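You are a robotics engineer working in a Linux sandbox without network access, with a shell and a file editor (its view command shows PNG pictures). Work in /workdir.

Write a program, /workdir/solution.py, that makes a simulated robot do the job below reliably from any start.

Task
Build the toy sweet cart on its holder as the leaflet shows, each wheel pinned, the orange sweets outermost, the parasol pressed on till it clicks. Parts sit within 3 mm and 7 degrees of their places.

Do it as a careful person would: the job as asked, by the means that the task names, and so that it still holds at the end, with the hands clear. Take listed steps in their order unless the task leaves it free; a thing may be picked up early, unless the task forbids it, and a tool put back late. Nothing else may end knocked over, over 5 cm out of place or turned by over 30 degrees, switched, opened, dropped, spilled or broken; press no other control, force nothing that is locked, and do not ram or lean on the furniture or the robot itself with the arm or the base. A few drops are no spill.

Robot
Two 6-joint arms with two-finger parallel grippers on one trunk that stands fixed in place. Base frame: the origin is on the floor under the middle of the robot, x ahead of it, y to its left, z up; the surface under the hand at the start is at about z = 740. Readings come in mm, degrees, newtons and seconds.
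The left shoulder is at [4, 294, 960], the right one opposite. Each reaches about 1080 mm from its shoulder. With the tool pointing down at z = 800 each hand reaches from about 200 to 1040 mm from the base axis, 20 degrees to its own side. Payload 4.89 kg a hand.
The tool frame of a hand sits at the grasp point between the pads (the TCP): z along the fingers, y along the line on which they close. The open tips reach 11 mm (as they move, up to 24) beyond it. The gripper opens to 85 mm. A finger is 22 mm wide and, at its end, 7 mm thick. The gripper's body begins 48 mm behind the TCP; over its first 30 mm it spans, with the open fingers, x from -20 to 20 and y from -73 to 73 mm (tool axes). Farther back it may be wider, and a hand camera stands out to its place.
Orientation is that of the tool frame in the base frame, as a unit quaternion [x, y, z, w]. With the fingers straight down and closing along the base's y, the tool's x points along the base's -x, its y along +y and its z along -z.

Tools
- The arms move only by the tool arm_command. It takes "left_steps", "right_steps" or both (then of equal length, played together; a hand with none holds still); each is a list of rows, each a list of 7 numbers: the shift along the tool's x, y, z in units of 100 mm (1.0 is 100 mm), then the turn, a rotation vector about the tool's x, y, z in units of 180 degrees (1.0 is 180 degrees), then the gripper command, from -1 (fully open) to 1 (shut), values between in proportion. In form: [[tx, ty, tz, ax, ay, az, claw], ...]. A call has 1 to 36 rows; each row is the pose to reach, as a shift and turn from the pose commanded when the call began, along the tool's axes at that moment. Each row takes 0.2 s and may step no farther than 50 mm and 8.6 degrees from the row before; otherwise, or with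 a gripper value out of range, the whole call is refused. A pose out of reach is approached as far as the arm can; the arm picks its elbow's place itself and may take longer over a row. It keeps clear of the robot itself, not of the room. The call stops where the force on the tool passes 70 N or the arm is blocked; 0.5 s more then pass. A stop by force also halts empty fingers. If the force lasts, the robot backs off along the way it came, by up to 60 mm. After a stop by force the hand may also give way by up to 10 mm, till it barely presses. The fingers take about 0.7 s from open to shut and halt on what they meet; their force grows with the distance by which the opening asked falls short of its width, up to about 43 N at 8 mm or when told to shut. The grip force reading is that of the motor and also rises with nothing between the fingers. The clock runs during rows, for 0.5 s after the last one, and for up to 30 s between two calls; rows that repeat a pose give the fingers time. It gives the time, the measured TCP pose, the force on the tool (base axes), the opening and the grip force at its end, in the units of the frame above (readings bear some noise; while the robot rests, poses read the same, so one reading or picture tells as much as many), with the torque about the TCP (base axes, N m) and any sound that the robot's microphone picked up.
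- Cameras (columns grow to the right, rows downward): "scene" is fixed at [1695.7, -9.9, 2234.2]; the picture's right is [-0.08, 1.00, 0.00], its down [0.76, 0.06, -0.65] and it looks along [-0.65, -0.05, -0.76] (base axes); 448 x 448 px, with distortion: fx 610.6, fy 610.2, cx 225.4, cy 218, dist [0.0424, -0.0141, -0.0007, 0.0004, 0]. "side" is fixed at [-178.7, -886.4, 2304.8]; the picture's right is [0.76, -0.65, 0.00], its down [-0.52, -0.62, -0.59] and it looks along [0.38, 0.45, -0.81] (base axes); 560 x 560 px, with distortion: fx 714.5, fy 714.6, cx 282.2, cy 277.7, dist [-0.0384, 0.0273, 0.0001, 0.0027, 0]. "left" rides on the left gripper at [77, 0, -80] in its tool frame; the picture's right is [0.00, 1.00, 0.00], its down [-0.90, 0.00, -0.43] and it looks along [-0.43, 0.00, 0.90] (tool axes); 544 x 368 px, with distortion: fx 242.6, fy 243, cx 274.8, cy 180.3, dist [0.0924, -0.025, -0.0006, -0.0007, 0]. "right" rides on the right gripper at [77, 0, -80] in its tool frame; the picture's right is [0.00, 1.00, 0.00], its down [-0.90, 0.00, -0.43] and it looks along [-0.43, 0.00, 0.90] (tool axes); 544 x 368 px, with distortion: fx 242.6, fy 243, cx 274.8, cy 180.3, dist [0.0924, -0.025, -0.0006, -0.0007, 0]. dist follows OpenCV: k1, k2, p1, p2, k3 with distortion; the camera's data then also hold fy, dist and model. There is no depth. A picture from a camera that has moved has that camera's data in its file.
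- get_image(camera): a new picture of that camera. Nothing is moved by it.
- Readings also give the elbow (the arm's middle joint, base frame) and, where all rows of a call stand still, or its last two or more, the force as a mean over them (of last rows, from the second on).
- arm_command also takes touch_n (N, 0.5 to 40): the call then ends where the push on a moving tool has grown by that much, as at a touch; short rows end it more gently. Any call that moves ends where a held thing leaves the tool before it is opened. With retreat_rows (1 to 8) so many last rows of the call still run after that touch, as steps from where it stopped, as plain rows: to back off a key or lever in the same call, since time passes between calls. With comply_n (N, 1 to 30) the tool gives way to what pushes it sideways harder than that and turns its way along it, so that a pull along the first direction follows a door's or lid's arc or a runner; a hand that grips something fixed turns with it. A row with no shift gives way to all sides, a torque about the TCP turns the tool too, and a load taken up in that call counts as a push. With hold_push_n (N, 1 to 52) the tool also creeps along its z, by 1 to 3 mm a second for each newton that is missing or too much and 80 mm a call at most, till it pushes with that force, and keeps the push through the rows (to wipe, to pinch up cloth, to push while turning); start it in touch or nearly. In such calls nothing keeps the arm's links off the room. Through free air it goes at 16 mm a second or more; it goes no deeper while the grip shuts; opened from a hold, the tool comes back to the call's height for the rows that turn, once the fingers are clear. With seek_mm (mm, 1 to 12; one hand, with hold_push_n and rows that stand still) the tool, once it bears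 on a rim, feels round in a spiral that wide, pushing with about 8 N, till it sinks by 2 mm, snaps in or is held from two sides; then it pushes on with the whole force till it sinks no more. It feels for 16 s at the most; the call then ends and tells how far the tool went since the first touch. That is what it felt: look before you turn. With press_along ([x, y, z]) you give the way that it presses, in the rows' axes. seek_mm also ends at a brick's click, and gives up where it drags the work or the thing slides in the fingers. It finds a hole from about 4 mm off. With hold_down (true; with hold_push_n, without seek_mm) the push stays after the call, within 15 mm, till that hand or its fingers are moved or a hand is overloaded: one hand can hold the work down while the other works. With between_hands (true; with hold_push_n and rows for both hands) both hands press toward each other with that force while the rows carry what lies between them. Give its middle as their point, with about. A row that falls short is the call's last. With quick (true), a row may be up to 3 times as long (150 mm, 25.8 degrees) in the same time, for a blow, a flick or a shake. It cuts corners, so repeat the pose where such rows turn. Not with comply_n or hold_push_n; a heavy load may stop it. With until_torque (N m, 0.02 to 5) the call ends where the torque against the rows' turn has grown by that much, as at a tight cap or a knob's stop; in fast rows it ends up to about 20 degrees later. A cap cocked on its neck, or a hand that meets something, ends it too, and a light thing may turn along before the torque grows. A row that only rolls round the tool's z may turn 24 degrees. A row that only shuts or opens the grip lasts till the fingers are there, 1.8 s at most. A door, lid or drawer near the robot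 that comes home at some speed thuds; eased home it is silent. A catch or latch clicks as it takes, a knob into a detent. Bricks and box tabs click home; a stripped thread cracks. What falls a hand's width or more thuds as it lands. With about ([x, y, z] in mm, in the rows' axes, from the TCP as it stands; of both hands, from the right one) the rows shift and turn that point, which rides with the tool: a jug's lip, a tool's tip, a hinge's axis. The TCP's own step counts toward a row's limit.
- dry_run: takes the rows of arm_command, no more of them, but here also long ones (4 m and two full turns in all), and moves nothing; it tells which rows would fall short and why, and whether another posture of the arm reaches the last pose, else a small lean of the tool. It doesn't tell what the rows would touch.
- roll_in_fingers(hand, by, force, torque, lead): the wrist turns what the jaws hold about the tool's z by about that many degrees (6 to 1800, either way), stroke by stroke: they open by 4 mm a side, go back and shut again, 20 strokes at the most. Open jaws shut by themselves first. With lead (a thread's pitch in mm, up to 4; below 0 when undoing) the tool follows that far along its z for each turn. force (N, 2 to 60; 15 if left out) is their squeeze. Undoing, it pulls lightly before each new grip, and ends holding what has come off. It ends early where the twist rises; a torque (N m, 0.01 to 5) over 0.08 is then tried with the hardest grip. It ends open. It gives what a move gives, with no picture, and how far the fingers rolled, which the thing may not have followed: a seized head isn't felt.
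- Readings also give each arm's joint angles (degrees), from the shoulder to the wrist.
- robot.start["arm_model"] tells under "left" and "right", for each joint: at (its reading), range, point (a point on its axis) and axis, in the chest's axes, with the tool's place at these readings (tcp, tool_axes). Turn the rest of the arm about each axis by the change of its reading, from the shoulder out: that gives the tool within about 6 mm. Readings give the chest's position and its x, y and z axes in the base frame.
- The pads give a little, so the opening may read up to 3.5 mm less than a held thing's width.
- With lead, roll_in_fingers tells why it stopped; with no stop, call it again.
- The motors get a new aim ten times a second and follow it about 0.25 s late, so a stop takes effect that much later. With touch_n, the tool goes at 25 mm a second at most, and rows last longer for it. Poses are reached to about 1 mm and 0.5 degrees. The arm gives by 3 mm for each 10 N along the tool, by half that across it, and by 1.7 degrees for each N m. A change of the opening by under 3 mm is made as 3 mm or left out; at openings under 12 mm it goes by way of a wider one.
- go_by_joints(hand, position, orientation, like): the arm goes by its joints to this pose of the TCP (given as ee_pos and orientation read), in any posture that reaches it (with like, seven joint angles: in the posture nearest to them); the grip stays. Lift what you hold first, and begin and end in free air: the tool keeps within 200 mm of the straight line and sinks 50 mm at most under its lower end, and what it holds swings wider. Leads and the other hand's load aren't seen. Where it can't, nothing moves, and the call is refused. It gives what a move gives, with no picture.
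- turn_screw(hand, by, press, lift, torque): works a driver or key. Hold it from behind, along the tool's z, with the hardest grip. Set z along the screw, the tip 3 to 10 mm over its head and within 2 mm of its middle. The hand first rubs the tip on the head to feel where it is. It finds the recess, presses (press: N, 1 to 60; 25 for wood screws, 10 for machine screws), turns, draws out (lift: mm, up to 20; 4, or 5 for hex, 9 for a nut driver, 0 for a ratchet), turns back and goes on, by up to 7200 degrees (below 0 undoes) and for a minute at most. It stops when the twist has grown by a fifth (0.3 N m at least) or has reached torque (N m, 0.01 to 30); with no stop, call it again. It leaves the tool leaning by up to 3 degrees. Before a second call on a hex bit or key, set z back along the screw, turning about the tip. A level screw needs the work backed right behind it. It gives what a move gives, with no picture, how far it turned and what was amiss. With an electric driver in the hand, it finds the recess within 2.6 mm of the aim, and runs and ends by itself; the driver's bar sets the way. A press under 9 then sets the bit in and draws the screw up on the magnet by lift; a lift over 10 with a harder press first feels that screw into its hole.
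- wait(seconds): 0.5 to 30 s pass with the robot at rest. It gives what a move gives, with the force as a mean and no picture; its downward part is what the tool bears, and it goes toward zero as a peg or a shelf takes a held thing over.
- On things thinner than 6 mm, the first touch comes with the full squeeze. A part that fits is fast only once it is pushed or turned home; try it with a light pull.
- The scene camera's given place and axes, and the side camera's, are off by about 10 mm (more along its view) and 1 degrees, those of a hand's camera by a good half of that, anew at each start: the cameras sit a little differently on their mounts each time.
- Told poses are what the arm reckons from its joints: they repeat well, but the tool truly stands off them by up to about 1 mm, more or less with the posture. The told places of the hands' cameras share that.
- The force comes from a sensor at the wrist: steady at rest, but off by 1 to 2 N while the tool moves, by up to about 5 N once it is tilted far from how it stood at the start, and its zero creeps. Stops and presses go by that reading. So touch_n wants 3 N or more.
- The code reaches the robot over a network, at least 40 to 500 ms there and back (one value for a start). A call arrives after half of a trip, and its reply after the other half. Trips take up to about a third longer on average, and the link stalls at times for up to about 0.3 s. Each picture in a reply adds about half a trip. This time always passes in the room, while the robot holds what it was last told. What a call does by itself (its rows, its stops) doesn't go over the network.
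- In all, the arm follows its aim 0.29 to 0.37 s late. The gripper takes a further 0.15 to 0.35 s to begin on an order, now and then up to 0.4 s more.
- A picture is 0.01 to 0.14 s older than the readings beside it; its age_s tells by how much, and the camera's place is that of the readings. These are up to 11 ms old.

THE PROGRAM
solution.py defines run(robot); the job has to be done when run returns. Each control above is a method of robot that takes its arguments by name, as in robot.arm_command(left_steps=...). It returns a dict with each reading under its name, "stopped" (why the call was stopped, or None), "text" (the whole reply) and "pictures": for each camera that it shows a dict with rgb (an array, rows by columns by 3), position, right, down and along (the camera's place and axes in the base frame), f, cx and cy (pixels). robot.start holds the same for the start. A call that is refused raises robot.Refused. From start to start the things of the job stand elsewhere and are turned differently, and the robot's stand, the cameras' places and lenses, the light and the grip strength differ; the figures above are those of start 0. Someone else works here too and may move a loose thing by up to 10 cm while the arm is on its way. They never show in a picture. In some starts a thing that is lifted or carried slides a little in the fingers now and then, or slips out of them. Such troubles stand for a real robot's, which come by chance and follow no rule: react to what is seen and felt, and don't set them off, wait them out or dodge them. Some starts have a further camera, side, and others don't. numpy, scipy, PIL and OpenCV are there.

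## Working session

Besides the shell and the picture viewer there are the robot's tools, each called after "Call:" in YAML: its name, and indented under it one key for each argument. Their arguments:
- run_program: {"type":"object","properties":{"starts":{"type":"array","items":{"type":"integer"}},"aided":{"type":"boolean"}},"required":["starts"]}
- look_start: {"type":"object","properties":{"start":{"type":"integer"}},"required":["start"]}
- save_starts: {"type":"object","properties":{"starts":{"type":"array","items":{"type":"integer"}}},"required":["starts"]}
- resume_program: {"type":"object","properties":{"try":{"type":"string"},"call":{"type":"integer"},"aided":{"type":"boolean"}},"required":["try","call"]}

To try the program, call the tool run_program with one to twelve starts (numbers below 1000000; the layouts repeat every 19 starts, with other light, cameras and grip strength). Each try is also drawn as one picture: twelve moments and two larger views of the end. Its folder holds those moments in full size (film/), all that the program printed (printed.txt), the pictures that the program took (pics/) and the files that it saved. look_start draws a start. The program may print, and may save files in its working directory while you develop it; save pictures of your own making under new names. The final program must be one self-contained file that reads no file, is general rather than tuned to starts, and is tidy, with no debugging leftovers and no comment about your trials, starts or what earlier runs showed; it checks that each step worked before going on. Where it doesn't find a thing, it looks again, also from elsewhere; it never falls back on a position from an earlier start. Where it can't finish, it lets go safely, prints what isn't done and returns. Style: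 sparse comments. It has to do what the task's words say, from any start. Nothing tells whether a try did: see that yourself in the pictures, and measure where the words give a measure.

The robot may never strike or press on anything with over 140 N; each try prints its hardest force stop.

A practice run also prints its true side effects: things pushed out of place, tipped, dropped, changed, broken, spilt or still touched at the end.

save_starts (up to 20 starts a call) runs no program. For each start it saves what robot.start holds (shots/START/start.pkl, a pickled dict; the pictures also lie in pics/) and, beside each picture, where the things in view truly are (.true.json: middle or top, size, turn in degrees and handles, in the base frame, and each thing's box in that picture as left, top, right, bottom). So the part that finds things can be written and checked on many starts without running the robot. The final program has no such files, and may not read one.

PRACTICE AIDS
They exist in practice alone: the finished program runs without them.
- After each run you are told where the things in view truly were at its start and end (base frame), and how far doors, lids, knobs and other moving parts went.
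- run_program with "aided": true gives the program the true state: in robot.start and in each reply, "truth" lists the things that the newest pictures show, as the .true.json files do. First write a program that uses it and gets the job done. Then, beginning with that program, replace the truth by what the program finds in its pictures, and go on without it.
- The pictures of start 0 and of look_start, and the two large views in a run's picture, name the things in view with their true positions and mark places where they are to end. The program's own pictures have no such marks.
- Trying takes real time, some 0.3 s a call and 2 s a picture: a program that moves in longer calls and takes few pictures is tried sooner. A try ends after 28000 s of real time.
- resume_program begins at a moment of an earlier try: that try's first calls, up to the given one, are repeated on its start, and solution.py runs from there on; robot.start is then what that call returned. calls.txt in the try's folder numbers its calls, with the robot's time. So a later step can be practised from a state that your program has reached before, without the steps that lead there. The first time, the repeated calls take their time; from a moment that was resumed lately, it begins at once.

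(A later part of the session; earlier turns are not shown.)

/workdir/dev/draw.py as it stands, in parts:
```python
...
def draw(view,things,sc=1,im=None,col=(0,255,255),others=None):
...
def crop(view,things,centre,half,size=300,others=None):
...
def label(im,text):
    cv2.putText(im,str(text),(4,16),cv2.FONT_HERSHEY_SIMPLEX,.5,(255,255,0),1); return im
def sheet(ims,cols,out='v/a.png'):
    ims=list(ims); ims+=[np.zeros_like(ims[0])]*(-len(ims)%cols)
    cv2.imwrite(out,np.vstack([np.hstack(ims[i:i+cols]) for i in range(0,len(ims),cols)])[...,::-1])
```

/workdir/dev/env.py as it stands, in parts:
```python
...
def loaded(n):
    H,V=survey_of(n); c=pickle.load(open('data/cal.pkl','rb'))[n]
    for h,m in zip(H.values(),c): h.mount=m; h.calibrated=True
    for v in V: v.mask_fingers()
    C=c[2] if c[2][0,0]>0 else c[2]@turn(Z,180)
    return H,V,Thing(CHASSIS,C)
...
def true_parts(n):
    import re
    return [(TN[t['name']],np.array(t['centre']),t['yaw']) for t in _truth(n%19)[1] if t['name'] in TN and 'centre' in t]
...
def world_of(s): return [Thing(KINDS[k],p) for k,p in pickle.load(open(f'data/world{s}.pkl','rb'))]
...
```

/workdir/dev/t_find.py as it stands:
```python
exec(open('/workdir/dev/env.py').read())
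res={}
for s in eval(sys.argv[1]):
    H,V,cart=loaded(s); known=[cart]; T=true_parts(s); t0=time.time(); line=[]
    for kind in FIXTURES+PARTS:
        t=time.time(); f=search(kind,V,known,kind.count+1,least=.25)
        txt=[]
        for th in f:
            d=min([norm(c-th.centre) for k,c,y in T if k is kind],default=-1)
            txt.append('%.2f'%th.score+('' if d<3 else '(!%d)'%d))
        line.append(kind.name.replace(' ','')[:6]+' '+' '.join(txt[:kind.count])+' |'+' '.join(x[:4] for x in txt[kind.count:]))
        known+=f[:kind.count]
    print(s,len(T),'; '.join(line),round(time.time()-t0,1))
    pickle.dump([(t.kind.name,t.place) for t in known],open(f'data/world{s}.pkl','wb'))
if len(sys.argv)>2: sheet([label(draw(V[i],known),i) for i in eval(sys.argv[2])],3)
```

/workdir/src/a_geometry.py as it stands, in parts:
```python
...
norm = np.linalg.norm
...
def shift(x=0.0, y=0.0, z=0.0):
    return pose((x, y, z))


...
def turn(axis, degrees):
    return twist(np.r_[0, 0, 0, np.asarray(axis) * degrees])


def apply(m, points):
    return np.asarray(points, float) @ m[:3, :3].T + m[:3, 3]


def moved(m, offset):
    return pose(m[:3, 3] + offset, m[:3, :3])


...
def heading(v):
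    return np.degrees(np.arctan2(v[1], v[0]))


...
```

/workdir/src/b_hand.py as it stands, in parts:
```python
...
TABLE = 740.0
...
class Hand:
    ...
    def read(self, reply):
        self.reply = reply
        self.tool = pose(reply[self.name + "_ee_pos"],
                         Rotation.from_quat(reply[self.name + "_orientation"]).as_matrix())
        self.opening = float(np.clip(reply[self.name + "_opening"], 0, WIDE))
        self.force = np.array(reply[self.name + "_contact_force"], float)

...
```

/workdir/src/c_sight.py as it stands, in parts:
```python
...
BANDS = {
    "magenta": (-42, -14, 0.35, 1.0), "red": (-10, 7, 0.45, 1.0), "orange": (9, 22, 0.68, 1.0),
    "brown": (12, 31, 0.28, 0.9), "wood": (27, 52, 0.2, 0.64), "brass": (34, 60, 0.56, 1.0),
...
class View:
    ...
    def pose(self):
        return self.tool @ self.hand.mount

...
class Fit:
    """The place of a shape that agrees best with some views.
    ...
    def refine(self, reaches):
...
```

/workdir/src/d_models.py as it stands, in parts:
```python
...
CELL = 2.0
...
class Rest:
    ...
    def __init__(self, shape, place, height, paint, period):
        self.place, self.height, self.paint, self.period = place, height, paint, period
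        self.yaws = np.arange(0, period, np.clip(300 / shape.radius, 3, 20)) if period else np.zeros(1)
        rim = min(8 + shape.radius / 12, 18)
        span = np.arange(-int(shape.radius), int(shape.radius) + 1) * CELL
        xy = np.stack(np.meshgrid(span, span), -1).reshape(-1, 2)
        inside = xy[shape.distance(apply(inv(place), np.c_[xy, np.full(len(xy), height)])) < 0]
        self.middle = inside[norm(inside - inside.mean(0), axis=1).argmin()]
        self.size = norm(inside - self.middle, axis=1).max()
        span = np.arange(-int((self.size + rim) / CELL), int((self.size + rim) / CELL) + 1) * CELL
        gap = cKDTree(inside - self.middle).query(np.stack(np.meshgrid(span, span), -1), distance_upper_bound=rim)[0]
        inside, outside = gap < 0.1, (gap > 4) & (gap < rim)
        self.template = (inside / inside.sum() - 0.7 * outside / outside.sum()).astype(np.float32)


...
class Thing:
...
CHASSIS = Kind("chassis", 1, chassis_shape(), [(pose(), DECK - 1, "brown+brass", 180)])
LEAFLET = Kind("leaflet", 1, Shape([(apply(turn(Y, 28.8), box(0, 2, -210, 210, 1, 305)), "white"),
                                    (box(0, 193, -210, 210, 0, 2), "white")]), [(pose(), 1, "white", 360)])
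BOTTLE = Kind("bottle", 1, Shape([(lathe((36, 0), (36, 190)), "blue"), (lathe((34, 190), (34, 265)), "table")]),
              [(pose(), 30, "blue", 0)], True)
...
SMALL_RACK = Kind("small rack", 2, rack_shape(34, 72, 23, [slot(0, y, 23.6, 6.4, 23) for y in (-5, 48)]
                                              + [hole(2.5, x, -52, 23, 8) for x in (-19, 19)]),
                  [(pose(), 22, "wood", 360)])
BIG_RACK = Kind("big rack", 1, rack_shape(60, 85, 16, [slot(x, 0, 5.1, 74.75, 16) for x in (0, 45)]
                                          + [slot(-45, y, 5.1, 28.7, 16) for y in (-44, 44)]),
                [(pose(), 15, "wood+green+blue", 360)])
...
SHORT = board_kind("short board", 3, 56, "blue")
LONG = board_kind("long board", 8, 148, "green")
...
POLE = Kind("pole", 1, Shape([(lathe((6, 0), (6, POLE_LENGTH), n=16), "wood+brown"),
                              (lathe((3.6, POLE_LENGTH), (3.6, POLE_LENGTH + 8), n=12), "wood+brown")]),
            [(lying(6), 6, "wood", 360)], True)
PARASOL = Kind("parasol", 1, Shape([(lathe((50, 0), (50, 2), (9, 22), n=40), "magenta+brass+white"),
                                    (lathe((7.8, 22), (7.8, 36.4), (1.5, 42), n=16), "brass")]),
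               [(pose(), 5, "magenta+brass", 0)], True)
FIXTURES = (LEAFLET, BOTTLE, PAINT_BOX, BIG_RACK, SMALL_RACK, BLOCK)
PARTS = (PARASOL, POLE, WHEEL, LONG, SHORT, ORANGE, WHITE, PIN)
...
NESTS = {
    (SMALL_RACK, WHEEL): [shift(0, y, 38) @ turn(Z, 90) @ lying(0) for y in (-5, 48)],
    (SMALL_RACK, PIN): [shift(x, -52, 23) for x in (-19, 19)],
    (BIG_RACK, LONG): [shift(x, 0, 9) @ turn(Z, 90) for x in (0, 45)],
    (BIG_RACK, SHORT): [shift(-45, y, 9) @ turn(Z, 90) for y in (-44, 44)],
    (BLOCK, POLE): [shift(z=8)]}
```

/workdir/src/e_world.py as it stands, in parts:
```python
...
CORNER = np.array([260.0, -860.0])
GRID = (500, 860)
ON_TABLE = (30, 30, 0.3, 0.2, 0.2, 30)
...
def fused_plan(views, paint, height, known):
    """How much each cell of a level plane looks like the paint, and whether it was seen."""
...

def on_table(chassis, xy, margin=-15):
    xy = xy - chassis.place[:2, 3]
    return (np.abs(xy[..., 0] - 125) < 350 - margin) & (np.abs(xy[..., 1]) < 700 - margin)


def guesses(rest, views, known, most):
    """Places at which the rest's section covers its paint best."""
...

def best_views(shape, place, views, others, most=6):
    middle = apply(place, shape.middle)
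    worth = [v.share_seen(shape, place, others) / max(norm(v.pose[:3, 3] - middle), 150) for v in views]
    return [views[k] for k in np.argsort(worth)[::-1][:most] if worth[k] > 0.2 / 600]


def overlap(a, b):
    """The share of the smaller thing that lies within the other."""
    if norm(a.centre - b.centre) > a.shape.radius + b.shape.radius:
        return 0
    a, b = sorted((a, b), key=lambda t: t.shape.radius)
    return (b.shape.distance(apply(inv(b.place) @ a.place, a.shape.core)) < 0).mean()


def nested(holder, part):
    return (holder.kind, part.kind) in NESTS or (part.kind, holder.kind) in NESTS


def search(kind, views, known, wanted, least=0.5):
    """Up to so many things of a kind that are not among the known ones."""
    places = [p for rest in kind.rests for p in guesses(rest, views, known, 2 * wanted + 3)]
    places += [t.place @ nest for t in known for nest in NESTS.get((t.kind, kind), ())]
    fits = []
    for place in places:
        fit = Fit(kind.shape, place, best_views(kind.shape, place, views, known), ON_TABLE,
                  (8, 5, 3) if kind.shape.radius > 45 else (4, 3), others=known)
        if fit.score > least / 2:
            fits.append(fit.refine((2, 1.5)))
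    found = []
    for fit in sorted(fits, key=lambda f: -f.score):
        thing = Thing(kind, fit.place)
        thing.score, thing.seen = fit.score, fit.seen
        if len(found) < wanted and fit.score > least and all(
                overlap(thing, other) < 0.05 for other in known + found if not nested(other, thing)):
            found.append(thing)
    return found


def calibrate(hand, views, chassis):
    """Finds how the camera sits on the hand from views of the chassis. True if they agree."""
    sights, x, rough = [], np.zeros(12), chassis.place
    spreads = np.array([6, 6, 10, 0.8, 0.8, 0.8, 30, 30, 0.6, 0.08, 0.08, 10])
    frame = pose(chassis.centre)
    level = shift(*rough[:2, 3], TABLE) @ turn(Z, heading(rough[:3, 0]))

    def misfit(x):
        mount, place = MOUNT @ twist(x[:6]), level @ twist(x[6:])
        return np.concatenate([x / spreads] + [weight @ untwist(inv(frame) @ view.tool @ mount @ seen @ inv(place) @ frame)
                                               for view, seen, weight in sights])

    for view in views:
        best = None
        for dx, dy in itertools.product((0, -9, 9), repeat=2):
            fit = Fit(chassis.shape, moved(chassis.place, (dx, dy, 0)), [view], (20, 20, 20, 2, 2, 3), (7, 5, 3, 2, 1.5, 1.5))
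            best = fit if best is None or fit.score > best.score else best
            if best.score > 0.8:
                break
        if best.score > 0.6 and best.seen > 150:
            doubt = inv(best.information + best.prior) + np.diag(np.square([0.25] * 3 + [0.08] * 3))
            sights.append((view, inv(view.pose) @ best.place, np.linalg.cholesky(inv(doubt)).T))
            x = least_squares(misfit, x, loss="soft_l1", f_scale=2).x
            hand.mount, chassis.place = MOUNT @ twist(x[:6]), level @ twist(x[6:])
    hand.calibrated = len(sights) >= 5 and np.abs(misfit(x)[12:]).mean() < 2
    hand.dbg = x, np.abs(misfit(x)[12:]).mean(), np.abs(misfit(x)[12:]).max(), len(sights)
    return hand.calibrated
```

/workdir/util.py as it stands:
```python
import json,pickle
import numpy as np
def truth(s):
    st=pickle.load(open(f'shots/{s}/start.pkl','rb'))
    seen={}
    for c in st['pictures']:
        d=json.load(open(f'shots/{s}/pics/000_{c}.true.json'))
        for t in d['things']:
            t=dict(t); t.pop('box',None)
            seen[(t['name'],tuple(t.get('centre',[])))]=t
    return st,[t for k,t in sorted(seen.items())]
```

View /workdir/v/a.png

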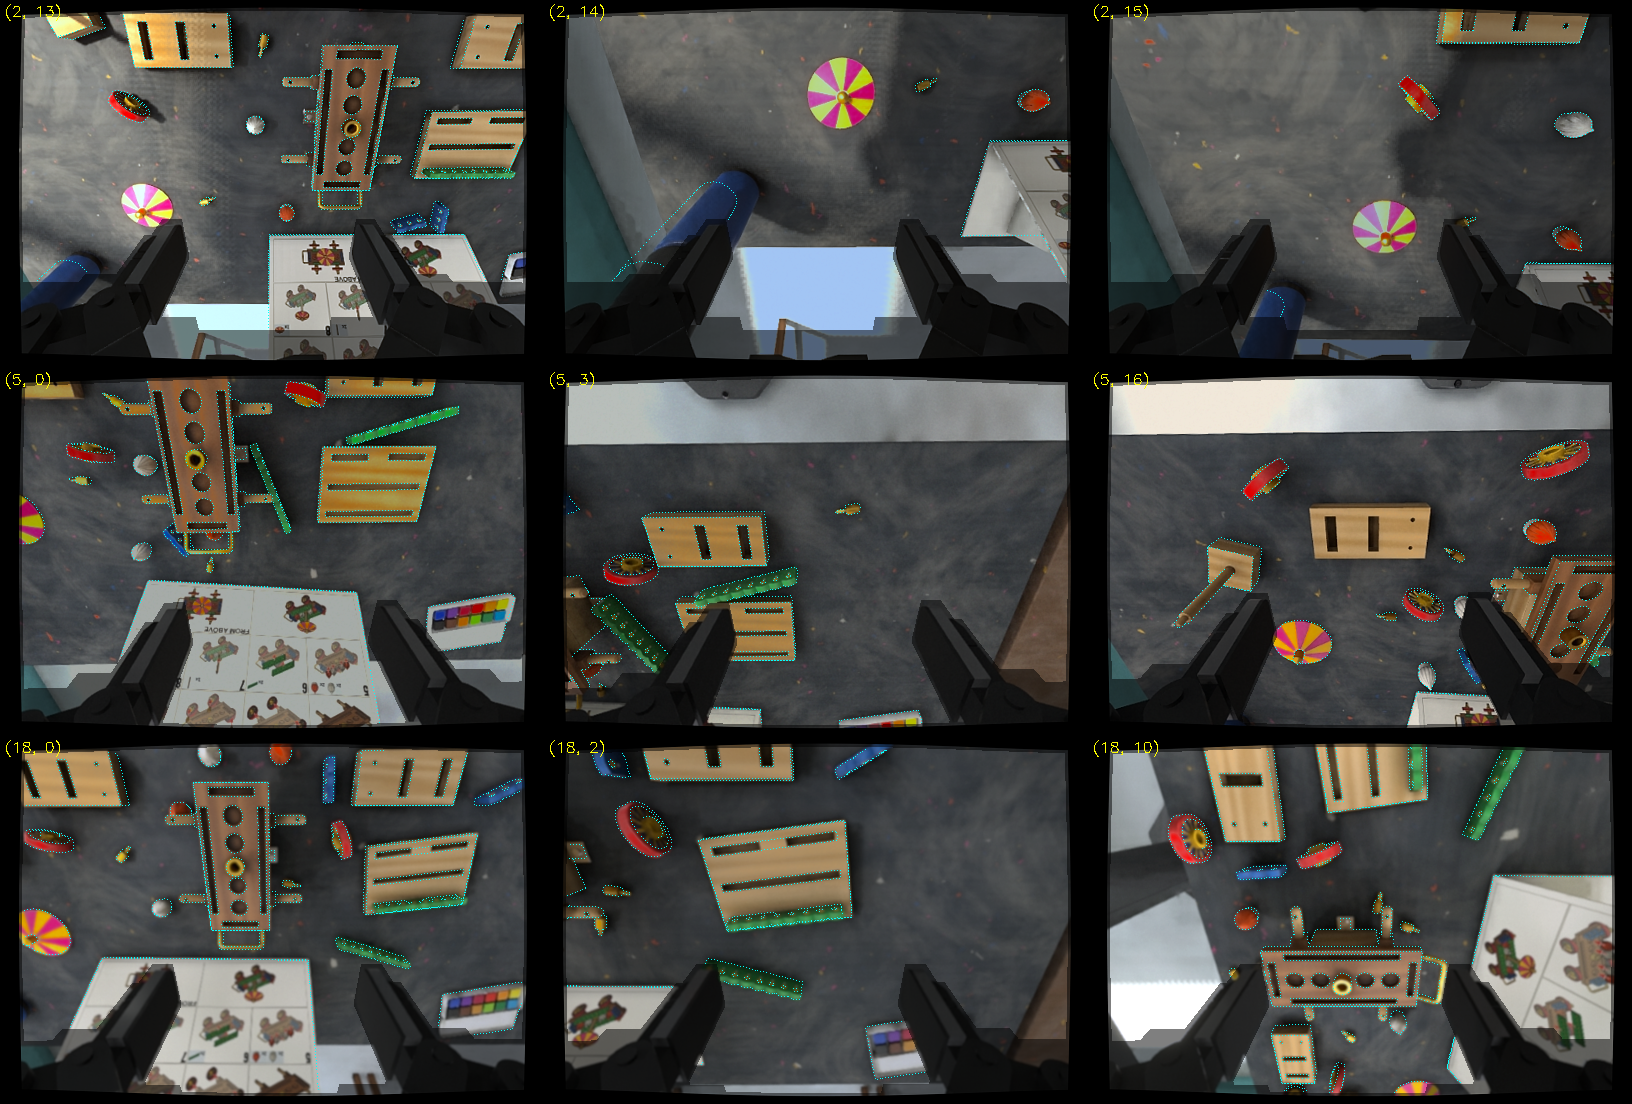

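```bash
cd /workdir; cat > /tmp/a.py <<'E'
exec(open('/workdir/dev/env.py').read())
def dbg(s,kind,wanted):
    H,V,cart=loaded(s); W=world_of(s); order=(CHASSIS,)+FIXTURES+PARTS
    known=[t for t in W if order.index(t.kind)<order.index(kind)]
    places = [p for rest in kind.rests for p in guesses(rest, V, known, 2 * wanted + 3)]
    places += [t.place @ nest for t in known for nest in NESTS.get((t.kind, kind), ())]
    print(s,kind.name,[(c,y) for k,c,y in true_parts(s) if k is kind])
    for place in places:
        fit = Fit(kind.shape, place, best_views(kind.shape, place, V, known), ON_TABLE,(8, 5, 3,2,1.5) if kind.shape.radius > 45 else (4, 3,2,1.5), others=known)
        t=Thing(kind,fit.place)
        print(apply(place,kind.shape.middle),round(heading(place[:3,0])),'->',t.centre,round(heading(fit.place[:3,0])),round(fit.score,2),fit.seen,[(o.kind.name,overlap(t,o).round(2)) for o in known if overlap(t,o)>0])
dbg(5,SMALL_RACK,2); dbg(18,LONG,2); dbg(2,BOTTLE,1); dbg(3,LONG,2); dbg(10,POLE,1)
E
python3 /tmp/a.py
```

```text
5 small rack []
[466.  178.  751.5] 0 -> [465.2  174.52 751.81] 0 0.9 1107 []
[466.  178.  751.5] 180 -> [465.27 174.71 752.02] -180 0.73 1103 []
[650.  200.  751.5] -177 -> [650.43 198.87 750.46] -180 0.39 1058 [('big rack', np.float64(0.74))]
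[650.  200.  751.5] 3 -> [650.35 199.4  750.75] 0 0.41 1052 [('big rack', np.float64(0.74))]
[620.  236.  751.5] 89 -> [618.15 236.15 750.98] 84 0.22 1081 [('big rack', np.float64(0.61))]
[620.  236.  751.5] -91 -> [618.28 237.23 751.28] -90 0.21 1154 [('big rack', np.float64(0.65))]
[598.  198.  751.5] 0 -> [599.66 193.38 751.03] 0 0.4 1094 [('big rack', np.float64(0.73))]
[598.  198.  751.5] 180 -> [599.24 198.82 750.9 ] -180 0.38 1216 [('big rack', np.float64(0.73))]
[600.  164.  751.5] -177 -> [599.47 160.44 751.13] -180 0.3 1288 [('big rack', np.float64(0.64))]
[600.  164.  751.5] 3 -> [599.81 160.42 750.92] 0 0.32 1213 [('big rack', np.float64(0.68))]
[466.  210.  751.5] 0 -> [465.11 205.27 751.88] 0 0.41 1096 []
[466.  210.  751.5] 180 -> [465.09 217.62 751.74] -180 0.62 1144 []
[650.  164.  751.5] 0 -> [650.06 161.23 750.5 ] 0 0.32 1164 [('big rack', np.float64(0.7))]
[650.  164.  751.5] 180 -> [650.24 161.25 750.52] -180 0.32 1194 [('big rack', np.float64(0.66))]
18 long board [(array([704., 282., 765.]), -83.0), (array([811., 225., 756.]), -108.0)]
[814.65 225.89 756.1 ] 71 -> [812.82 225.43 756.01] 72 0.65 587 []
[804.65 195.89 756.1 ] 71 -> [802.33 193.25 755.73] 72 0.41 572 []
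[824.65 255.89 756.1 ] 71 -> [823.4  258.38 756.14] 72 0.41 616 []
[707.83 279.99 756.1 ] 95 -> [707.27 279.43 756.64] 97 0.38 392 [('big rack', np.float64(0.5))]
[794.65 165.89 756.1 ] 71 -> [794.49 169.47 756.02] 72 0.29 620 []
[711.83 249.99 756.1 ] 95 -> [710.86 251.08 756.6 ] 97 0.29 435 [('big rack', np.float64(0.43))]
[705.83 309.99 756.1 ] 95 -> [703.69 310.05 756.59] 97 0.3 419 [('big rack', np.float64(0.43))]
[818.74 223.86 744.5 ] 71 -> [823.54 221.88 744.43] 72 0.29 629 []
[817.26 220.14 744.5 ] -109 -> [822.44 222.08 744.37] -108 0.26 627 []
[825.32 250.12 744.5 ] -107 -> [830.98 246.35 744.54] -108 0.22 656 []
[826.68 253.88 744.5 ] 73 -> [835.64 258.83 744.54] 72 0.21 662 []
[808.74 193.86 744.5 ] 71 -> [814.81 194.66 744.36] 72 0.21 619 []
[807.26 190.14 744.5 ] -109 -> [812.95 190.64 744.69] -108 0.16 643 []
[837.19 278.17 744.5 ] -111 -> [842.28 279.75 744.63] -109 0.18 664 []
[838.81 281.83 744.5 ] 69 -> [842.24 278.86 744.53] 72 0.17 670 []
[796.87 165.81 744.5 ] 67 -> [805.94 167.73 744.32] 72 0.17 632 []
[795.13 162.19 744.5 ] -113 -> [801.45 156.91 744.33] -108 0.13 633 []
[849.07 306.23 744.5 ] -115 -> [852.   303.81 744.49] -112 0.12 673 []
[850.93 309.77 744.5 ] 65 -> [856.79 313.48 744.47] 68 0.12 671 []
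[532.07 224.   744.5 ] 91 -> [532.07 224.   744.5 ] 91 0.0 0 [('small rack', np.float64(0.97))]
[531.93 220.   744.5 ] -89 -> [531.93 220.   744.5 ] -89 0.0 0 [('small rack', np.float64(0.96))]
[660.77 276.31 764.36] -83 -> [656.9  283.93 764.36] -85 0.04 432 [('big rack', np.float64(0.23))]
[616.1  270.86 764.16] -83 -> [614.43 257.94 764.11] -83 0.06 424 [('big rack', np.float64(0.23))]
2 bottle []
[ 954.  -456.   872.5] 0 -> [ 958.19 -458.38  872.68] -10 0.52 298 []
[1020.  -520.   872.5] 0 -> [ 963.8  -464.58  872.69] -54 0.65 149 []
[1038.  -538.   872.5] 0 -> [ 963.56 -465.18  872.63] -41 0.67 149 []
[ 972.  -466.   872.5] 0 -> [ 958.39 -458.17  872.65] 7 0.54 246 []
[1006.  -504.   872.5] 0 -> [ 963.28 -463.87  872.7 ] -20 0.65 149 []
3 long board [(array([816., 149., 756.]), -98.0), (array([900., 333., 756.]), 97.0)]
[901.83 333.99 756.1 ] 95 -> [899.77 333.64 756.55] 96 0.86 665 []
[818.24 157.99 756.1 ] 83 -> [815.89 149.79 756.97] 82 0.69 413 []
[822.24 187.99 756.1 ] 83 -> [821.44 186.34 756.74] 82 0.5 517 [('big rack', np.float64(0.01))]
[899.69 363.98 756.1 ] 99 -> [896.   370.27 756.43] 96 0.53 645 []
[905.83 303.99 756.1 ] 95 -> [904.19 296.85 756.48] 97 0.56 652 []
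[812.38 127.96 756.1 ] 79 -> [813.38 131.6  756.49] 82 0.74 364 []
[895.69 393.98 756.1 ] 99 -> [893.87 388.69 756.44] 96 0.46 642 []
[905.93 336.   744.5 ] 95 -> [911.54 334.9  744.96] 97 0.36 688 []
[906.07 332.   744.5 ] -85 -> [910.88 333.82 745.01] -83 0.37 689 []
[902.  362.  744.5] -87 -> [908.03 361.46 744.81] -84 0.27 712 []
[902.  366.  744.5] 93 -> [908.71 362.69 744.76] 96 0.26 695 []
[909.93 306.   744.5 ] 95 -> [915.   306.9  744.75] 97 0.27 677 []
[910.07 302.   744.5 ] -85 -> [914.39 302.28 744.71] -84 0.25 677 []
[824.34 149.97 744.5 ] 83 -> [827.89 148.24 745.02] 82 0.27 482 []
[823.66 146.03 744.5 ] -97 -> [827.26 148.45 744.8 ] -98 0.27 491 []
[825.59 176.04 744.5 ] -99 -> [829.24 164.85 744.7 ] -99 0.21 516 []
[826.41 179.96 744.5 ] 81 -> [832.76 181.71 745.13] 81 0.21 549 [('big rack', np.float64(0.0))]
[900.  392.  744.5] -87 -> [905.26 388.43 744.65] -84 0.23 685 []
[900.  396.  744.5] 93 -> [905.16 395.73 744.7 ] 96 0.19 678 []
[911.93 276.   744.5 ] 95 -> [918.18 280.87 744.64] 97 0.21 661 []
[912.07 272.   744.5 ] -85 -> [918.37 275.8  744.74] -83 0.22 668 []
[774.86 340.12 766.03] 90 -> [777.74 340.72 765.91] 90 0.11 396 [('big rack', np.float64(0.24))]
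[819.86 340.12 766.09] 90 -> [814.04 346.44 765.95] 90 0.09 432 [('big rack', np.float64(0.24))]
10 pole []
[1124.01  733.83  746.  ] 5 -> [1112.1   730.93  746.12] -49 0.49 116 []
[1127.99  734.17  746.  ] -175 -> [1115.09  730.98  746.12] 179 0.5 116 []
[672.01 731.83 746.  ] 5 -> [670.34 729.77 746.2 ] 3 0.53 94 []
[675.99 732.17 746.  ] -175 -> [676.04 729.85 746.15] 5 0.53 87 []
[906.01 731.83 746.  ] 5 -> [905.21 730.29 746.24] 169 0.48 203 []
[909.99 732.17 746.  ] -175 -> [909.61 730.27 746.28] 171 0.45 208 []
[706.   733.97 746.  ] 179 -> [718.13 730.32 745.99] 112 0.66 40 []
[702.   734.03 746.  ] -1 -> [710.71 730.31 745.99] 103 0.61 46 []
[1157.99  736.14  746.  ] -176 -> [1147.87  731.23  746.11] -2 0.39 101 []
[1154.01  735.86  746.  ] 4 -> [1140.25  731.14  746.12] -1 0.38 106 []
[ 729.52 -328.26  808.84] 84 -> [ 729.58 -328.81  808.55] 79 0.69 228 [('block', np.float64(0.02))]
```

```bash
cd /workdir; python3 - <<'E'
s=open('src/e_world.py').read()
a=s.index('def on_table('); b=s.index('def best_views(')
s=s[:a]+'''def on_table(chassis, xy, margin=8):
    xy = xy - chassis.place[:2, 3]
    return (np.abs(xy[..., 0] - 125) < 350 - margin) & (np.abs(xy[..., 1]) < 700 - margin)


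def guesses(rest, views, known):
    """Places at which the rest's section covers its paint, the best first; each with its reverse."""
    plan, seen = fused_plan(views, rest.paint, rest.height, known)
    for chassis in (t for t in known if t.kind is CHASSIS):
        seen &= on_table(chassis, CORNER + np.stack(np.meshgrid(*map(np.arange, GRID)), -1) * CELL)
    x, y, width, height = cv2.boundingRect((seen & (cv2.blur(plan, (3, 3)) > 0.3)).astype(np.uint8))
    if width == 0:
        return
    half = len(rest.template) // 2
    plan = np.pad(np.where(seen, plan ** 2, np.float32(0.3)), half, constant_values=0.3)
    plan = plan[y:y + height + 2 * half, x:x + width + 2 * half]
    scores, yaws = np.zeros((height, width), np.float32), np.zeros((height, width))
    for yaw in rest.yaws:
        template = cv2.warpAffine(rest.template, cv2.getRotationMatrix2D((half, half), -yaw, 1), rest.template.shape)
        score = cv2.matchTemplate(plan, template, cv2.TM_CCORR)
        yaws[score > scores] = yaw
        scores = np.maximum(score, scores)
    while scores.max() > 0.1:
        cell = cv2.minMaxLoc(scores)[3]
        spot = turn(Z, yaws[cell[::-1]])
        cv2.fillConvexPoly(scores, cv2.convexHull(np.int32(rest.section @ spot[:2, :2].T / CELL + cell)), 0)
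        cv2.circle(scores, cell, 5, 0, -1)
        yield [moved(spot, (*(CORNER + np.add(cell, (x, y)) * CELL), TABLE)) @ turn(Z, flip)
               @ shift(*-rest.middle) @ rest.place for flip in (0, 180)[:1 + (rest.period == 360)]]


'''+s[b:]
a=s.index('def search('); b=s.index('def calibrate(')
s=s[:a]+'''def has_room(thing, others, most):
    return all(overlap(thing, other) < most for other in others if not nested(other, thing))


def search(kind, views, known, wanted, least=0.5):
    """Up to so many things of a kind that are not among the known ones."""
    places = [t.place @ nest for t in known for nest in NESTS.get((t.kind, kind), ())]
    for rest in kind.rests:
        free = (pair for pair in itertools.islice(guesses(rest, views, known), 25)
                if has_room(Thing(kind, pair[0]), known, 0.4))
        places += sum(itertools.islice(free, 2 * wanted + 2), [])
    fits = []
    for place in places:
        fit = Fit(kind.shape, place, best_views(kind.shape, place, views, known), ON_TABLE,
                  (8, 5, 3) if kind.shape.radius > 45 else (4, 3), others=known)
        if fit.score > least / 2 and fit.refine((2, 1.5)).score > least and norm(fit.change[:2]) < 25:
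            fits.append(fit)
    found = []
    for fit in sorted(fits, key=lambda f: 2 / np.sqrt(f.seen) - f.score):
        thing = Thing(kind, fit.place)
        thing.score = fit.score
        if len(found) < wanted and has_room(thing, known + found, 0.05):
            found.append(thing)
    return found


'''+s[b:]
open('src/e_world.py','w').write(s)
s=open('src/d_models.py').read()
s=s.replace('''        self.size = norm(inside - self.middle, axis=1).max()
        span = np.arange(-int((self.size + rim) / CELL), int((self.size + rim) / CELL) + 1) * CELL
        gap = cKDTree(inside - self.middle).query(''','''        self.section = inside - self.middle
        half = int((norm(self.section, axis=1).max() + rim) / CELL)
        span = np.arange(-half, half + 1) * CELL
        gap = cKDTree(self.section).query(''')
s=s.replace('''for x in (0, 45)],
    (BIG_RACK, SHORT): [shift(-45, y, 9) @ turn(Z, 90) for y in (-44, 44)],''','''for x in (-45, 0, 45)],
    (BIG_RACK, SHORT): [shift(x, y, 9) @ turn(Z, 90) for x in (-45, 45) for y in (-44, 44)],''')
s=s.replace('"magenta+brass+white"','"magenta+yellow"').replace('[(pose(), 5, "magenta+brass", 0)]','[(pose(), 5, "magenta+yellow", 0)]')
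open('src/d_models.py','w').write(s)
s=open('src/c_sight.py').read()
s=s.replace('"magenta": (-42, -14, 0.35, 1.0),','"magenta": (-62, -14, 0.25, 1.0), "yellow": (34, 70, 0.3, 1.0),')
open('src/c_sight.py','w').write(s)
E
(python3 dev/t_find.py "range(0,10)" > v/o1.txt &  python3 dev/t_find.py "range(10,19)" > v/o2.txt; wait); cat v/o1.txt v/o2.txt | sed -e 's/ |;/;/g; s/0\././g'
```

```text
0 16 leafle .92 |.45; bottle .60; paintb .84; bigrac .93; smallr .93 .93 |.25; block .86; paraso .58; pole .71; wheel .80 .74 .66 .60; longbo .74 .68; shortb .72 .68; orange .90 .87; whites .96 .88 |.35; pin .85 .84 .81 .79 | 16.1
1 16 leafle .93; bottle .50 |.28; paintb .71; bigrac .93; smallr .94 .92; block .90; paraso .62; pole .81; wheel .80 .81 .77 .76; longbo .80 .74; shortb .72 .67; orange .87 .84; whites .96 .95 |.47; pin .85 .85 .82 .75 | 16.5
2 16 leafle .85 |.34; bottle .52; paintb .65; bigrac .77; smallr .88 .86; block .69; paraso .47; pole .80 |.56; wheel .73 .72 .68 .61; longbo .67 .63; shortb .70 .66; orange .84 .81; whites .90 .85 |.30; pin .78 .75 .75 .69 | 14.8
3 16 leafle .91 |.32; bottle .48; paintb .77; bigrac .93; smallr .90 .89 |.34; block .84 |.26; paraso .59; pole .72 |.48; wheel .79 .76 .75 .70; longbo .86 .72(!36); shortb .73 .69; orange .86 .86; whites .96 .94 |.61; pin .87 .80 .78 .71 | 14.9
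4 16 leafle .90 |.36; bottle .59; paintb .71; bigrac .92; smallr .91 .90; block .84; paraso .51; pole .67; wheel .85 .75 .73 .71; longbo .69 .66; shortb .69 .68 |.71; orange .86 .82; whites .89 .88 |.30; pin .86 .77 .76 .74 | 14.9
5 16 leafle .97 |.31; bottle .56; paintb .88; bigrac .93; smallr .96 .90; block .88; paraso .70; pole .82; wheel .84 .77 .76 .74; longbo .85 .67; shortb .85 .73; orange .89 .86; whites .96 .84 |.29; pin .86 .84 .81 .75 | 15.0
6 16 leafle .93 |.45; bottle .44; paintb .77; bigrac .91; smallr .91 .90; block .76; paraso .62; pole .67 |.49; wheel .63 .61 .62 .57; longbo .76 .73; shortb .70 .63 |.58; orange .86 .78; whites .94 .91 |.30; pin .87 .85 .75 .73 | 15.6
7 16 leafle .94 |.32; bottle .65; paintb .70; bigrac .91; smallr .91 .86 |.27; block .87; paraso ; pole .70; wheel .80 .75 .75 .71; longbo .64 .65; shortb .65 .63; orange .86 .85; whites .97 .95 |.34; pin .80 .76 .74 .73 |.40 14.6
8 16 leafle .88 |.31; bottle .49; paintb .73; bigrac .92; smallr .88 .87; block .83; paraso .57; pole .78; wheel .75 .73 .67 .62; longbo .78 .66; shortb .80 .74; orange .92 .90; whites .93 .89 |.31; pin .84 .79 .79 .60 | 15.0
9 16 leafle .42; bottle .48; paintb .44; bigrac .92; smallr .93 .87; block .84; paraso .53; pole .68; wheel .84 .74 .71 .69; longbo .86 .66; shortb .76 .65; orange .84 .79; whites .96 .86 |.48; pin .85 .81 .79 .77 |.30 14.5
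10 16 leafle .90; bottle .53; paintb .76; bigrac .82; smallr .87 .84; block .84; paraso ; pole .69; wheel .74 .70 .66 .62; longbo .76 .62; shortb .67 .66; orange .89 .86; whites .96 .94 |.39; pin .84 .85 .78 .73 |.54 16.6
11 16 leafle .90 |.26; bottle .66; paintb .73; bigrac .90 |.26; smallr .91 .89; block .82; paraso .54; pole .63; wheel .77 .74 .70 .61; longbo .77 .69; shortb .69 .69; orange .87 .87; whites .94 .90 |.39; pin .87 .81 .75 .70 | 16.6
12 16 leafle .87 |.30; bottle .69; paintb .84; bigrac .68; smallr .93 .92; block .87; paraso .57; pole .70; wheel .73 .71 .64 .62; longbo .85 .66; shortb .70 .63; orange .90 .87; whites .95 .90 |.40; pin .81 .79 .78 .73 | 14.6
13 16 leafle .93 |.38; bottle .64; paintb .88; bigrac .72; smallr .91 .90; block .84; paraso .59; pole .77; wheel .79 .74 .74 .68; longbo .83 .67; shortb .73 .70; orange .92 .83; whites .95 .91 |.29; pin .82 .80 .79 .77 | 15.2
14 16 leafle .95; bottle .48; paintb .67; bigrac .94; smallr .93 .92; block .85; paraso ; pole .66 |.47; wheel .71 .69 .66 .62; longbo .78 .70; shortb .68 .63; orange .91 .88; whites .93 .88 |.46; pin .87 .82 .79 .67 |.40 15.2
15 16 leafle .92 |.36; bottle .90; paintb .83; bigrac .66; smallr .91 .90; block .88; paraso ; pole .67; wheel .82 .76 .75 .73; longbo .85 .71; shortb .79 .78 |.41; orange .87 .82; whites .98 .92 |.46; pin .87 .84 .83 .79 |.44 14.8
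16 16 leafle .87 |.44; bottle .54; paintb .69; bigrac .94; smallr .90 .89; block .87; paraso .63; pole .66; wheel .75 .74 .72 .69; longbo .86 .66; shortb .71 .65; orange .92 .87; whites .98 .91 |.34; pin .83 .81 .80 .79 | 14.7
17 16 leafle .82 |.31; bottle .48 |.32; paintb .77; bigrac .86; smallr .93 .92; block .83 |.28; paraso .62; pole .77; wheel .77 .74 .73 .74; longbo .82 .64; shortb .85 .68; orange .82 .76; whites .91 .86 |.30; pin .84 .83 .83 .75 | 15.2
18 16 leafle .86 |.30; bottle .58; paintb .64; bigrac .71 |.28; smallr .90 .85; block .81; paraso .65; pole .68; wheel .71 .69 .68 .64; longbo .65 .62; shortb .67 .61 |.49; orange .84 .83; whites .94 .86 |.38; pin .78 .76 .75(!3) .65 | 14.8
```

```bash
cd /workdir; cat > /tmp/a.py <<'E'
exec(open('/workdir/dev/env.py').read())
ims=[]
for s,idx in ((7,(13,14)),(10,(13,15)),(14,(13,)),(15,(13,)),(3,(0,1)),(4,(0,))):
    H,V,cart=loaded(s); W=world_of(s)
    ims+=[label(draw(V[i],W),(s,i)) for i in idx]
sheet(ims,3)
E
python3 /tmp/a.py
```

```text
(no output)
```

View /workdir/v/a.png

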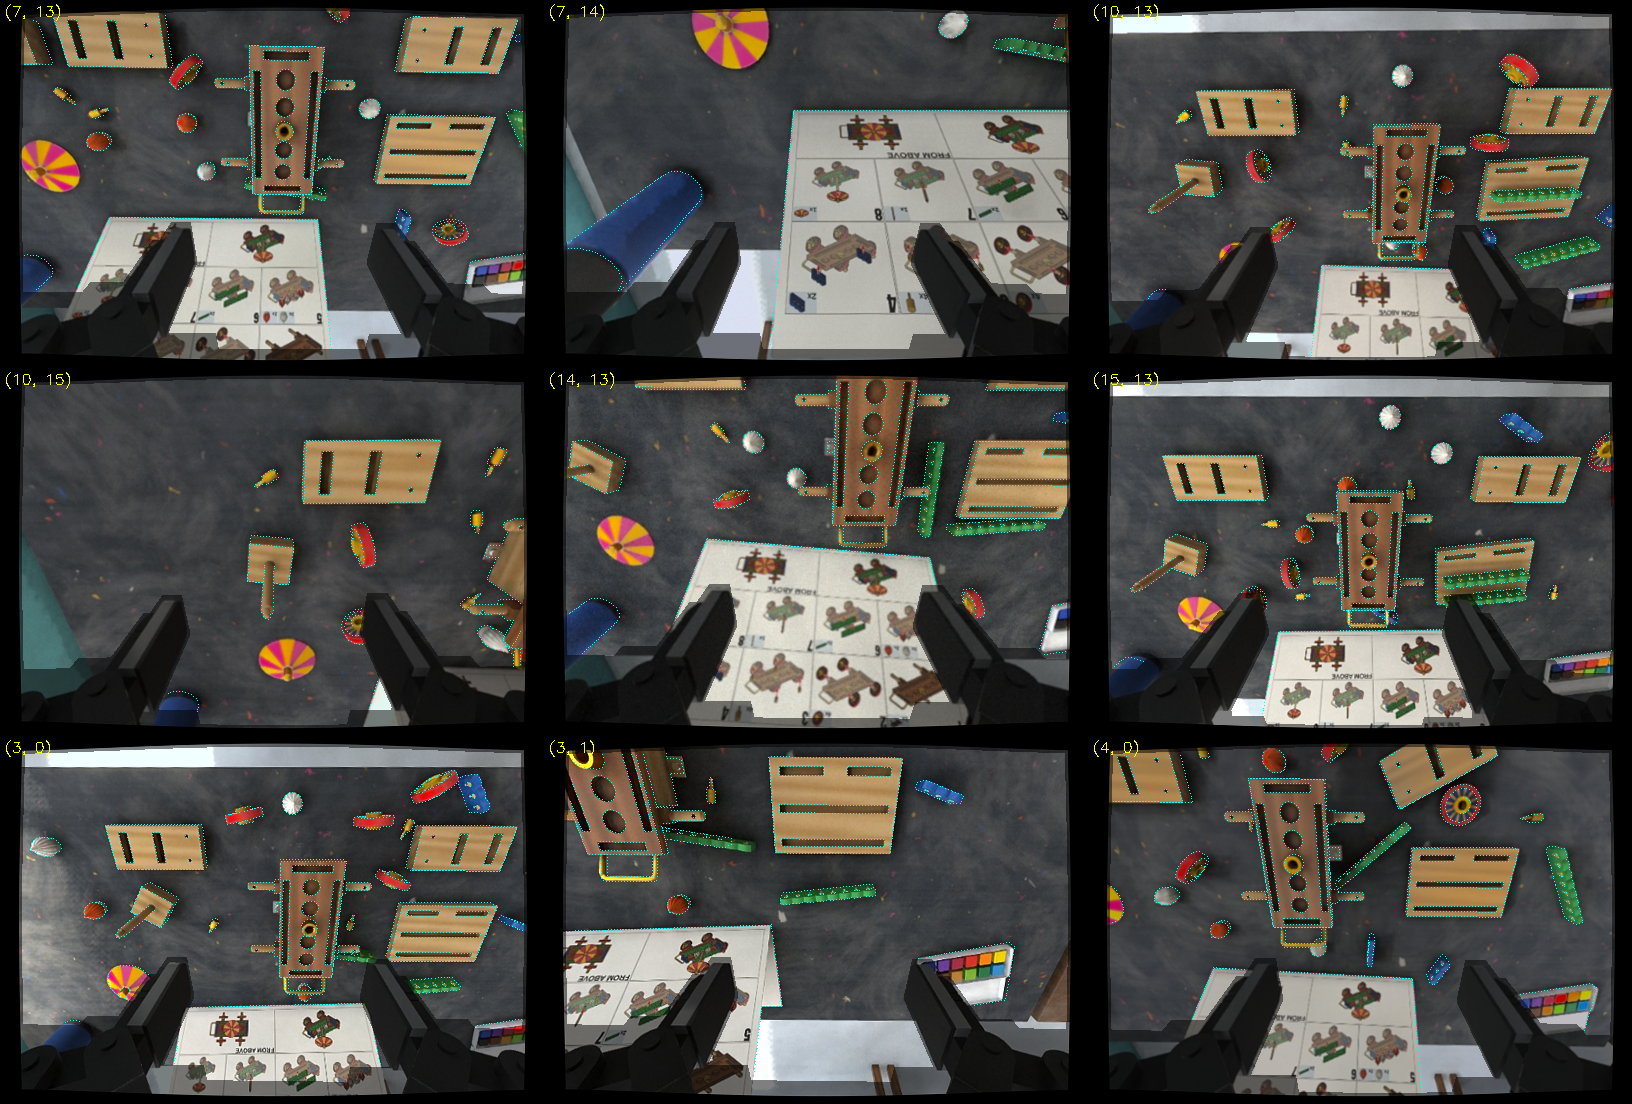

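```bash
cd /workdir; cat > /tmp/a.py <<'E'
exec(open('/workdir/dev/env.py').read())
def dbg(s,kind,wanted):
    H,V,cart=loaded(s); W=world_of(s); order=(CHASSIS,)+FIXTURES+PARTS
    known=[t for t in W if order.index(t.kind)<order.index(kind)]
    places = [p for rest in kind.rests for pp in itertools.islice(guesses(rest, V, known), wanted) for p in pp]
    print(s,kind.name,[(c,y) for k,c,y in true_parts(s) if k is kind])
    for place in places:
        fit = Fit(kind.shape, place, best_views(kind.shape, place, V, known), ON_TABLE,(8, 5, 3,2,1.5) if kind.shape.radius > 45 else (4, 3,2,1.5), others=known)
        t=Thing(kind,fit.place)
        print(apply(place,kind.shape.middle),round(heading(place[:3,0])),'->',t.centre,round(heading(fit.place[:3,0])),round(fit.score,2),fit.seen,[(o.kind.name,overlap(t,o).round(2)) for o in known if overlap(t,o)>0])
dbg(7,PARASOL,3); dbg(10,PARASOL,2); dbg(9,LEAFLET,2); dbg(3,LONG,3);
E
python3 /tmp/a.py
```

```text
7 parasol []
[ 710. -424.  761.] 0 -> [ 711.68 -424.36  760.97] 21 0.11 564 []
[514. 256. 761.] 0 -> [515.54 245.98 760.89] 5 0.13 128 [('small rack', np.float64(0.9))]
[ 968. -576.  761.] 0 -> [ 968. -576.  761.] 0 0.0 0 [('bottle', np.float64(0.77))]
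10 parasol []
[ 926. -284.  761.] 0 -> [ 928.68 -288.3   760.99] -2 0.16 613 []
[616. 312. 761.] 0 -> [625.41 300.99 760.83] 2 0.25 211 [('small rack', np.float64(0.81))]
9 leaflet []
[1103.5    60.03  873.59] 177 -> [1104.1    55.83  873.45] 175 0.1 426 []
[1104.5    59.97  873.59] -3 -> [1107.46   55.43  873.67] -1 0.11 649 []
[ 927.82 -538.47  873.59] -111 -> [ 926.25 -544.93  873.8 ] -114 0.12 571 []
[ 928.18 -537.53  873.59] 69 -> [ 921.77 -543.34  873.71] 66 0.07 595 []
3 long board [(array([816., 149., 756.]), -98.0), (array([900., 333., 756.]), 97.0)]
[901.83 333.99 756.1 ] 95 -> [899.77 333.64 756.55] 96 0.86 665 []
[818.24 157.99 756.1 ] 83 -> [815.89 149.79 756.97] 82 0.69 413 []
[907.69 321.98 756.1 ] 99 -> [902.13 315.3  756.42] 97 0.65 655 []
[905.93 336.   744.5 ] 95 -> [911.54 334.9  744.96] 97 0.36 688 []
[906.07 332.   744.5 ] -85 -> [910.88 333.82 745.01] -83 0.37 689 []
[824.34 149.97 744.5 ] 83 -> [827.89 148.24 745.02] 82 0.27 482 []
[823.66 146.03 744.5 ] -97 -> [827.26 148.45 744.8 ] -98 0.27 491 []
[900.  408.  744.5] -87 -> [903.03 406.59 744.67] -83 0.22 698 []
[900.  412.  744.5] 93 -> [903.73 409.31 744.71] 96 0.19 681 []
```

```bash
cd /workdir; cat > /tmp/a.py <<'E'
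exec(open('/workdir/dev/env.py').read())
H,V,cart=loaded(7); known=[t for t in world_of(7) if t.kind in (CHASSIS,)+FIXTURES]
place=shift(710,-424,740); ims=[]
bv=best_views(PARASOL.shape,place,V,known)
for v in bv:
    f=Fit(PARASOL.shape,place,[v],ON_TABLE,(8,5,3,2,1.5)); print(V.index(v),f.score,f.seen,f.change)
    ims.append(label(crop(v,[Thing(PARASOL,place)],place[:3,3]+(0,0,20),90),V.index(v)))
sheet(ims,6)
E
python3 /tmp/a.py
```

```text
15 0.13084919706200498 97 [  6.45 -14.5    0.02   0.    -0.01  -4.84]
24 0.11458215859039161 85 [  1.     0.88  -0.01   0.     0.   -18.44]
25 0.1669850490246418 92 [  8.18 -16.94  -0.01  -0.01  -0.   -10.81]
16 0.5167624842297075 77 [ 10.09 -19.99  -0.06   0.02   0.1   -9.08]
13 0.6065913002487188 121 [  7.89 -19.79  -0.02   0.11   0.07   1.37]
14 0.1356252602767106 67 [ -1.27  -1.26  -0.01   0.02   0.   -13.96]
```

View /workdir/v/a.png

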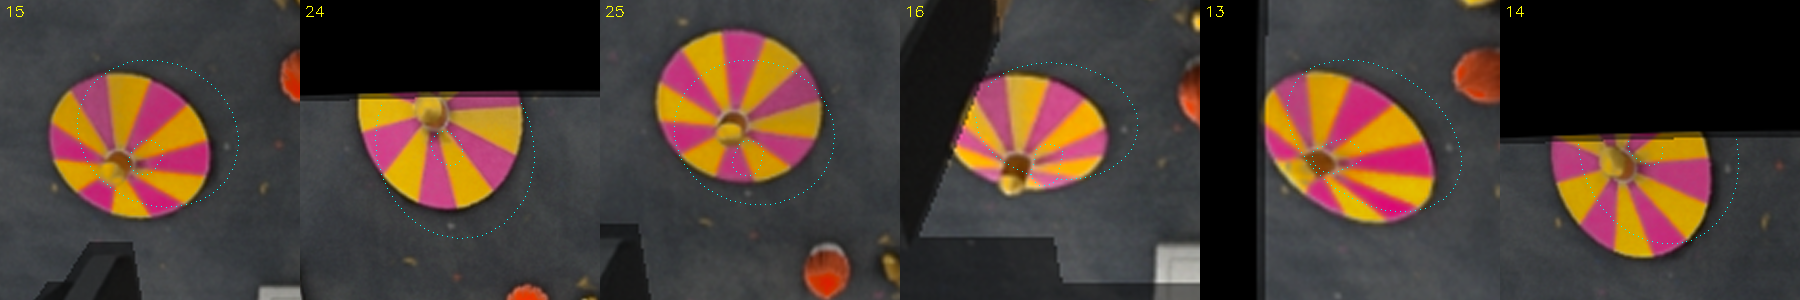

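```bash
cd /workdir; cat > /tmp/a.py <<'E'
exec(open('/workdir/dev/env.py').read())
H,V,cart=loaded(7); known=[t for t in world_of(7) if t.kind in (CHASSIS,)+FIXTURES]
r=PARASOL.rests[0]; print(r.middle,r.template.shape,r.section.min(0),r.section.max(0))
p,seen=fused_plan(V,r.paint,r.height,known)
c=((np.array([718,-444])-CORNER)/CELL).astype(int)
a=p[c[1]-50:c[1]+50,c[0]-50:c[0]+50]
f=lambda a: cv2.resize(np.dstack([np.clip(a*255,0,255)]*3).astype(np.uint8),(400,400),interpolation=0)
sheet([f(a),f(r.template/r.template.max()*.5+.5)],2)
E
python3 /tmp/a.py
```

```text
[0. 0.] (57, 57) [-42. -42.] [42. 42.]
```

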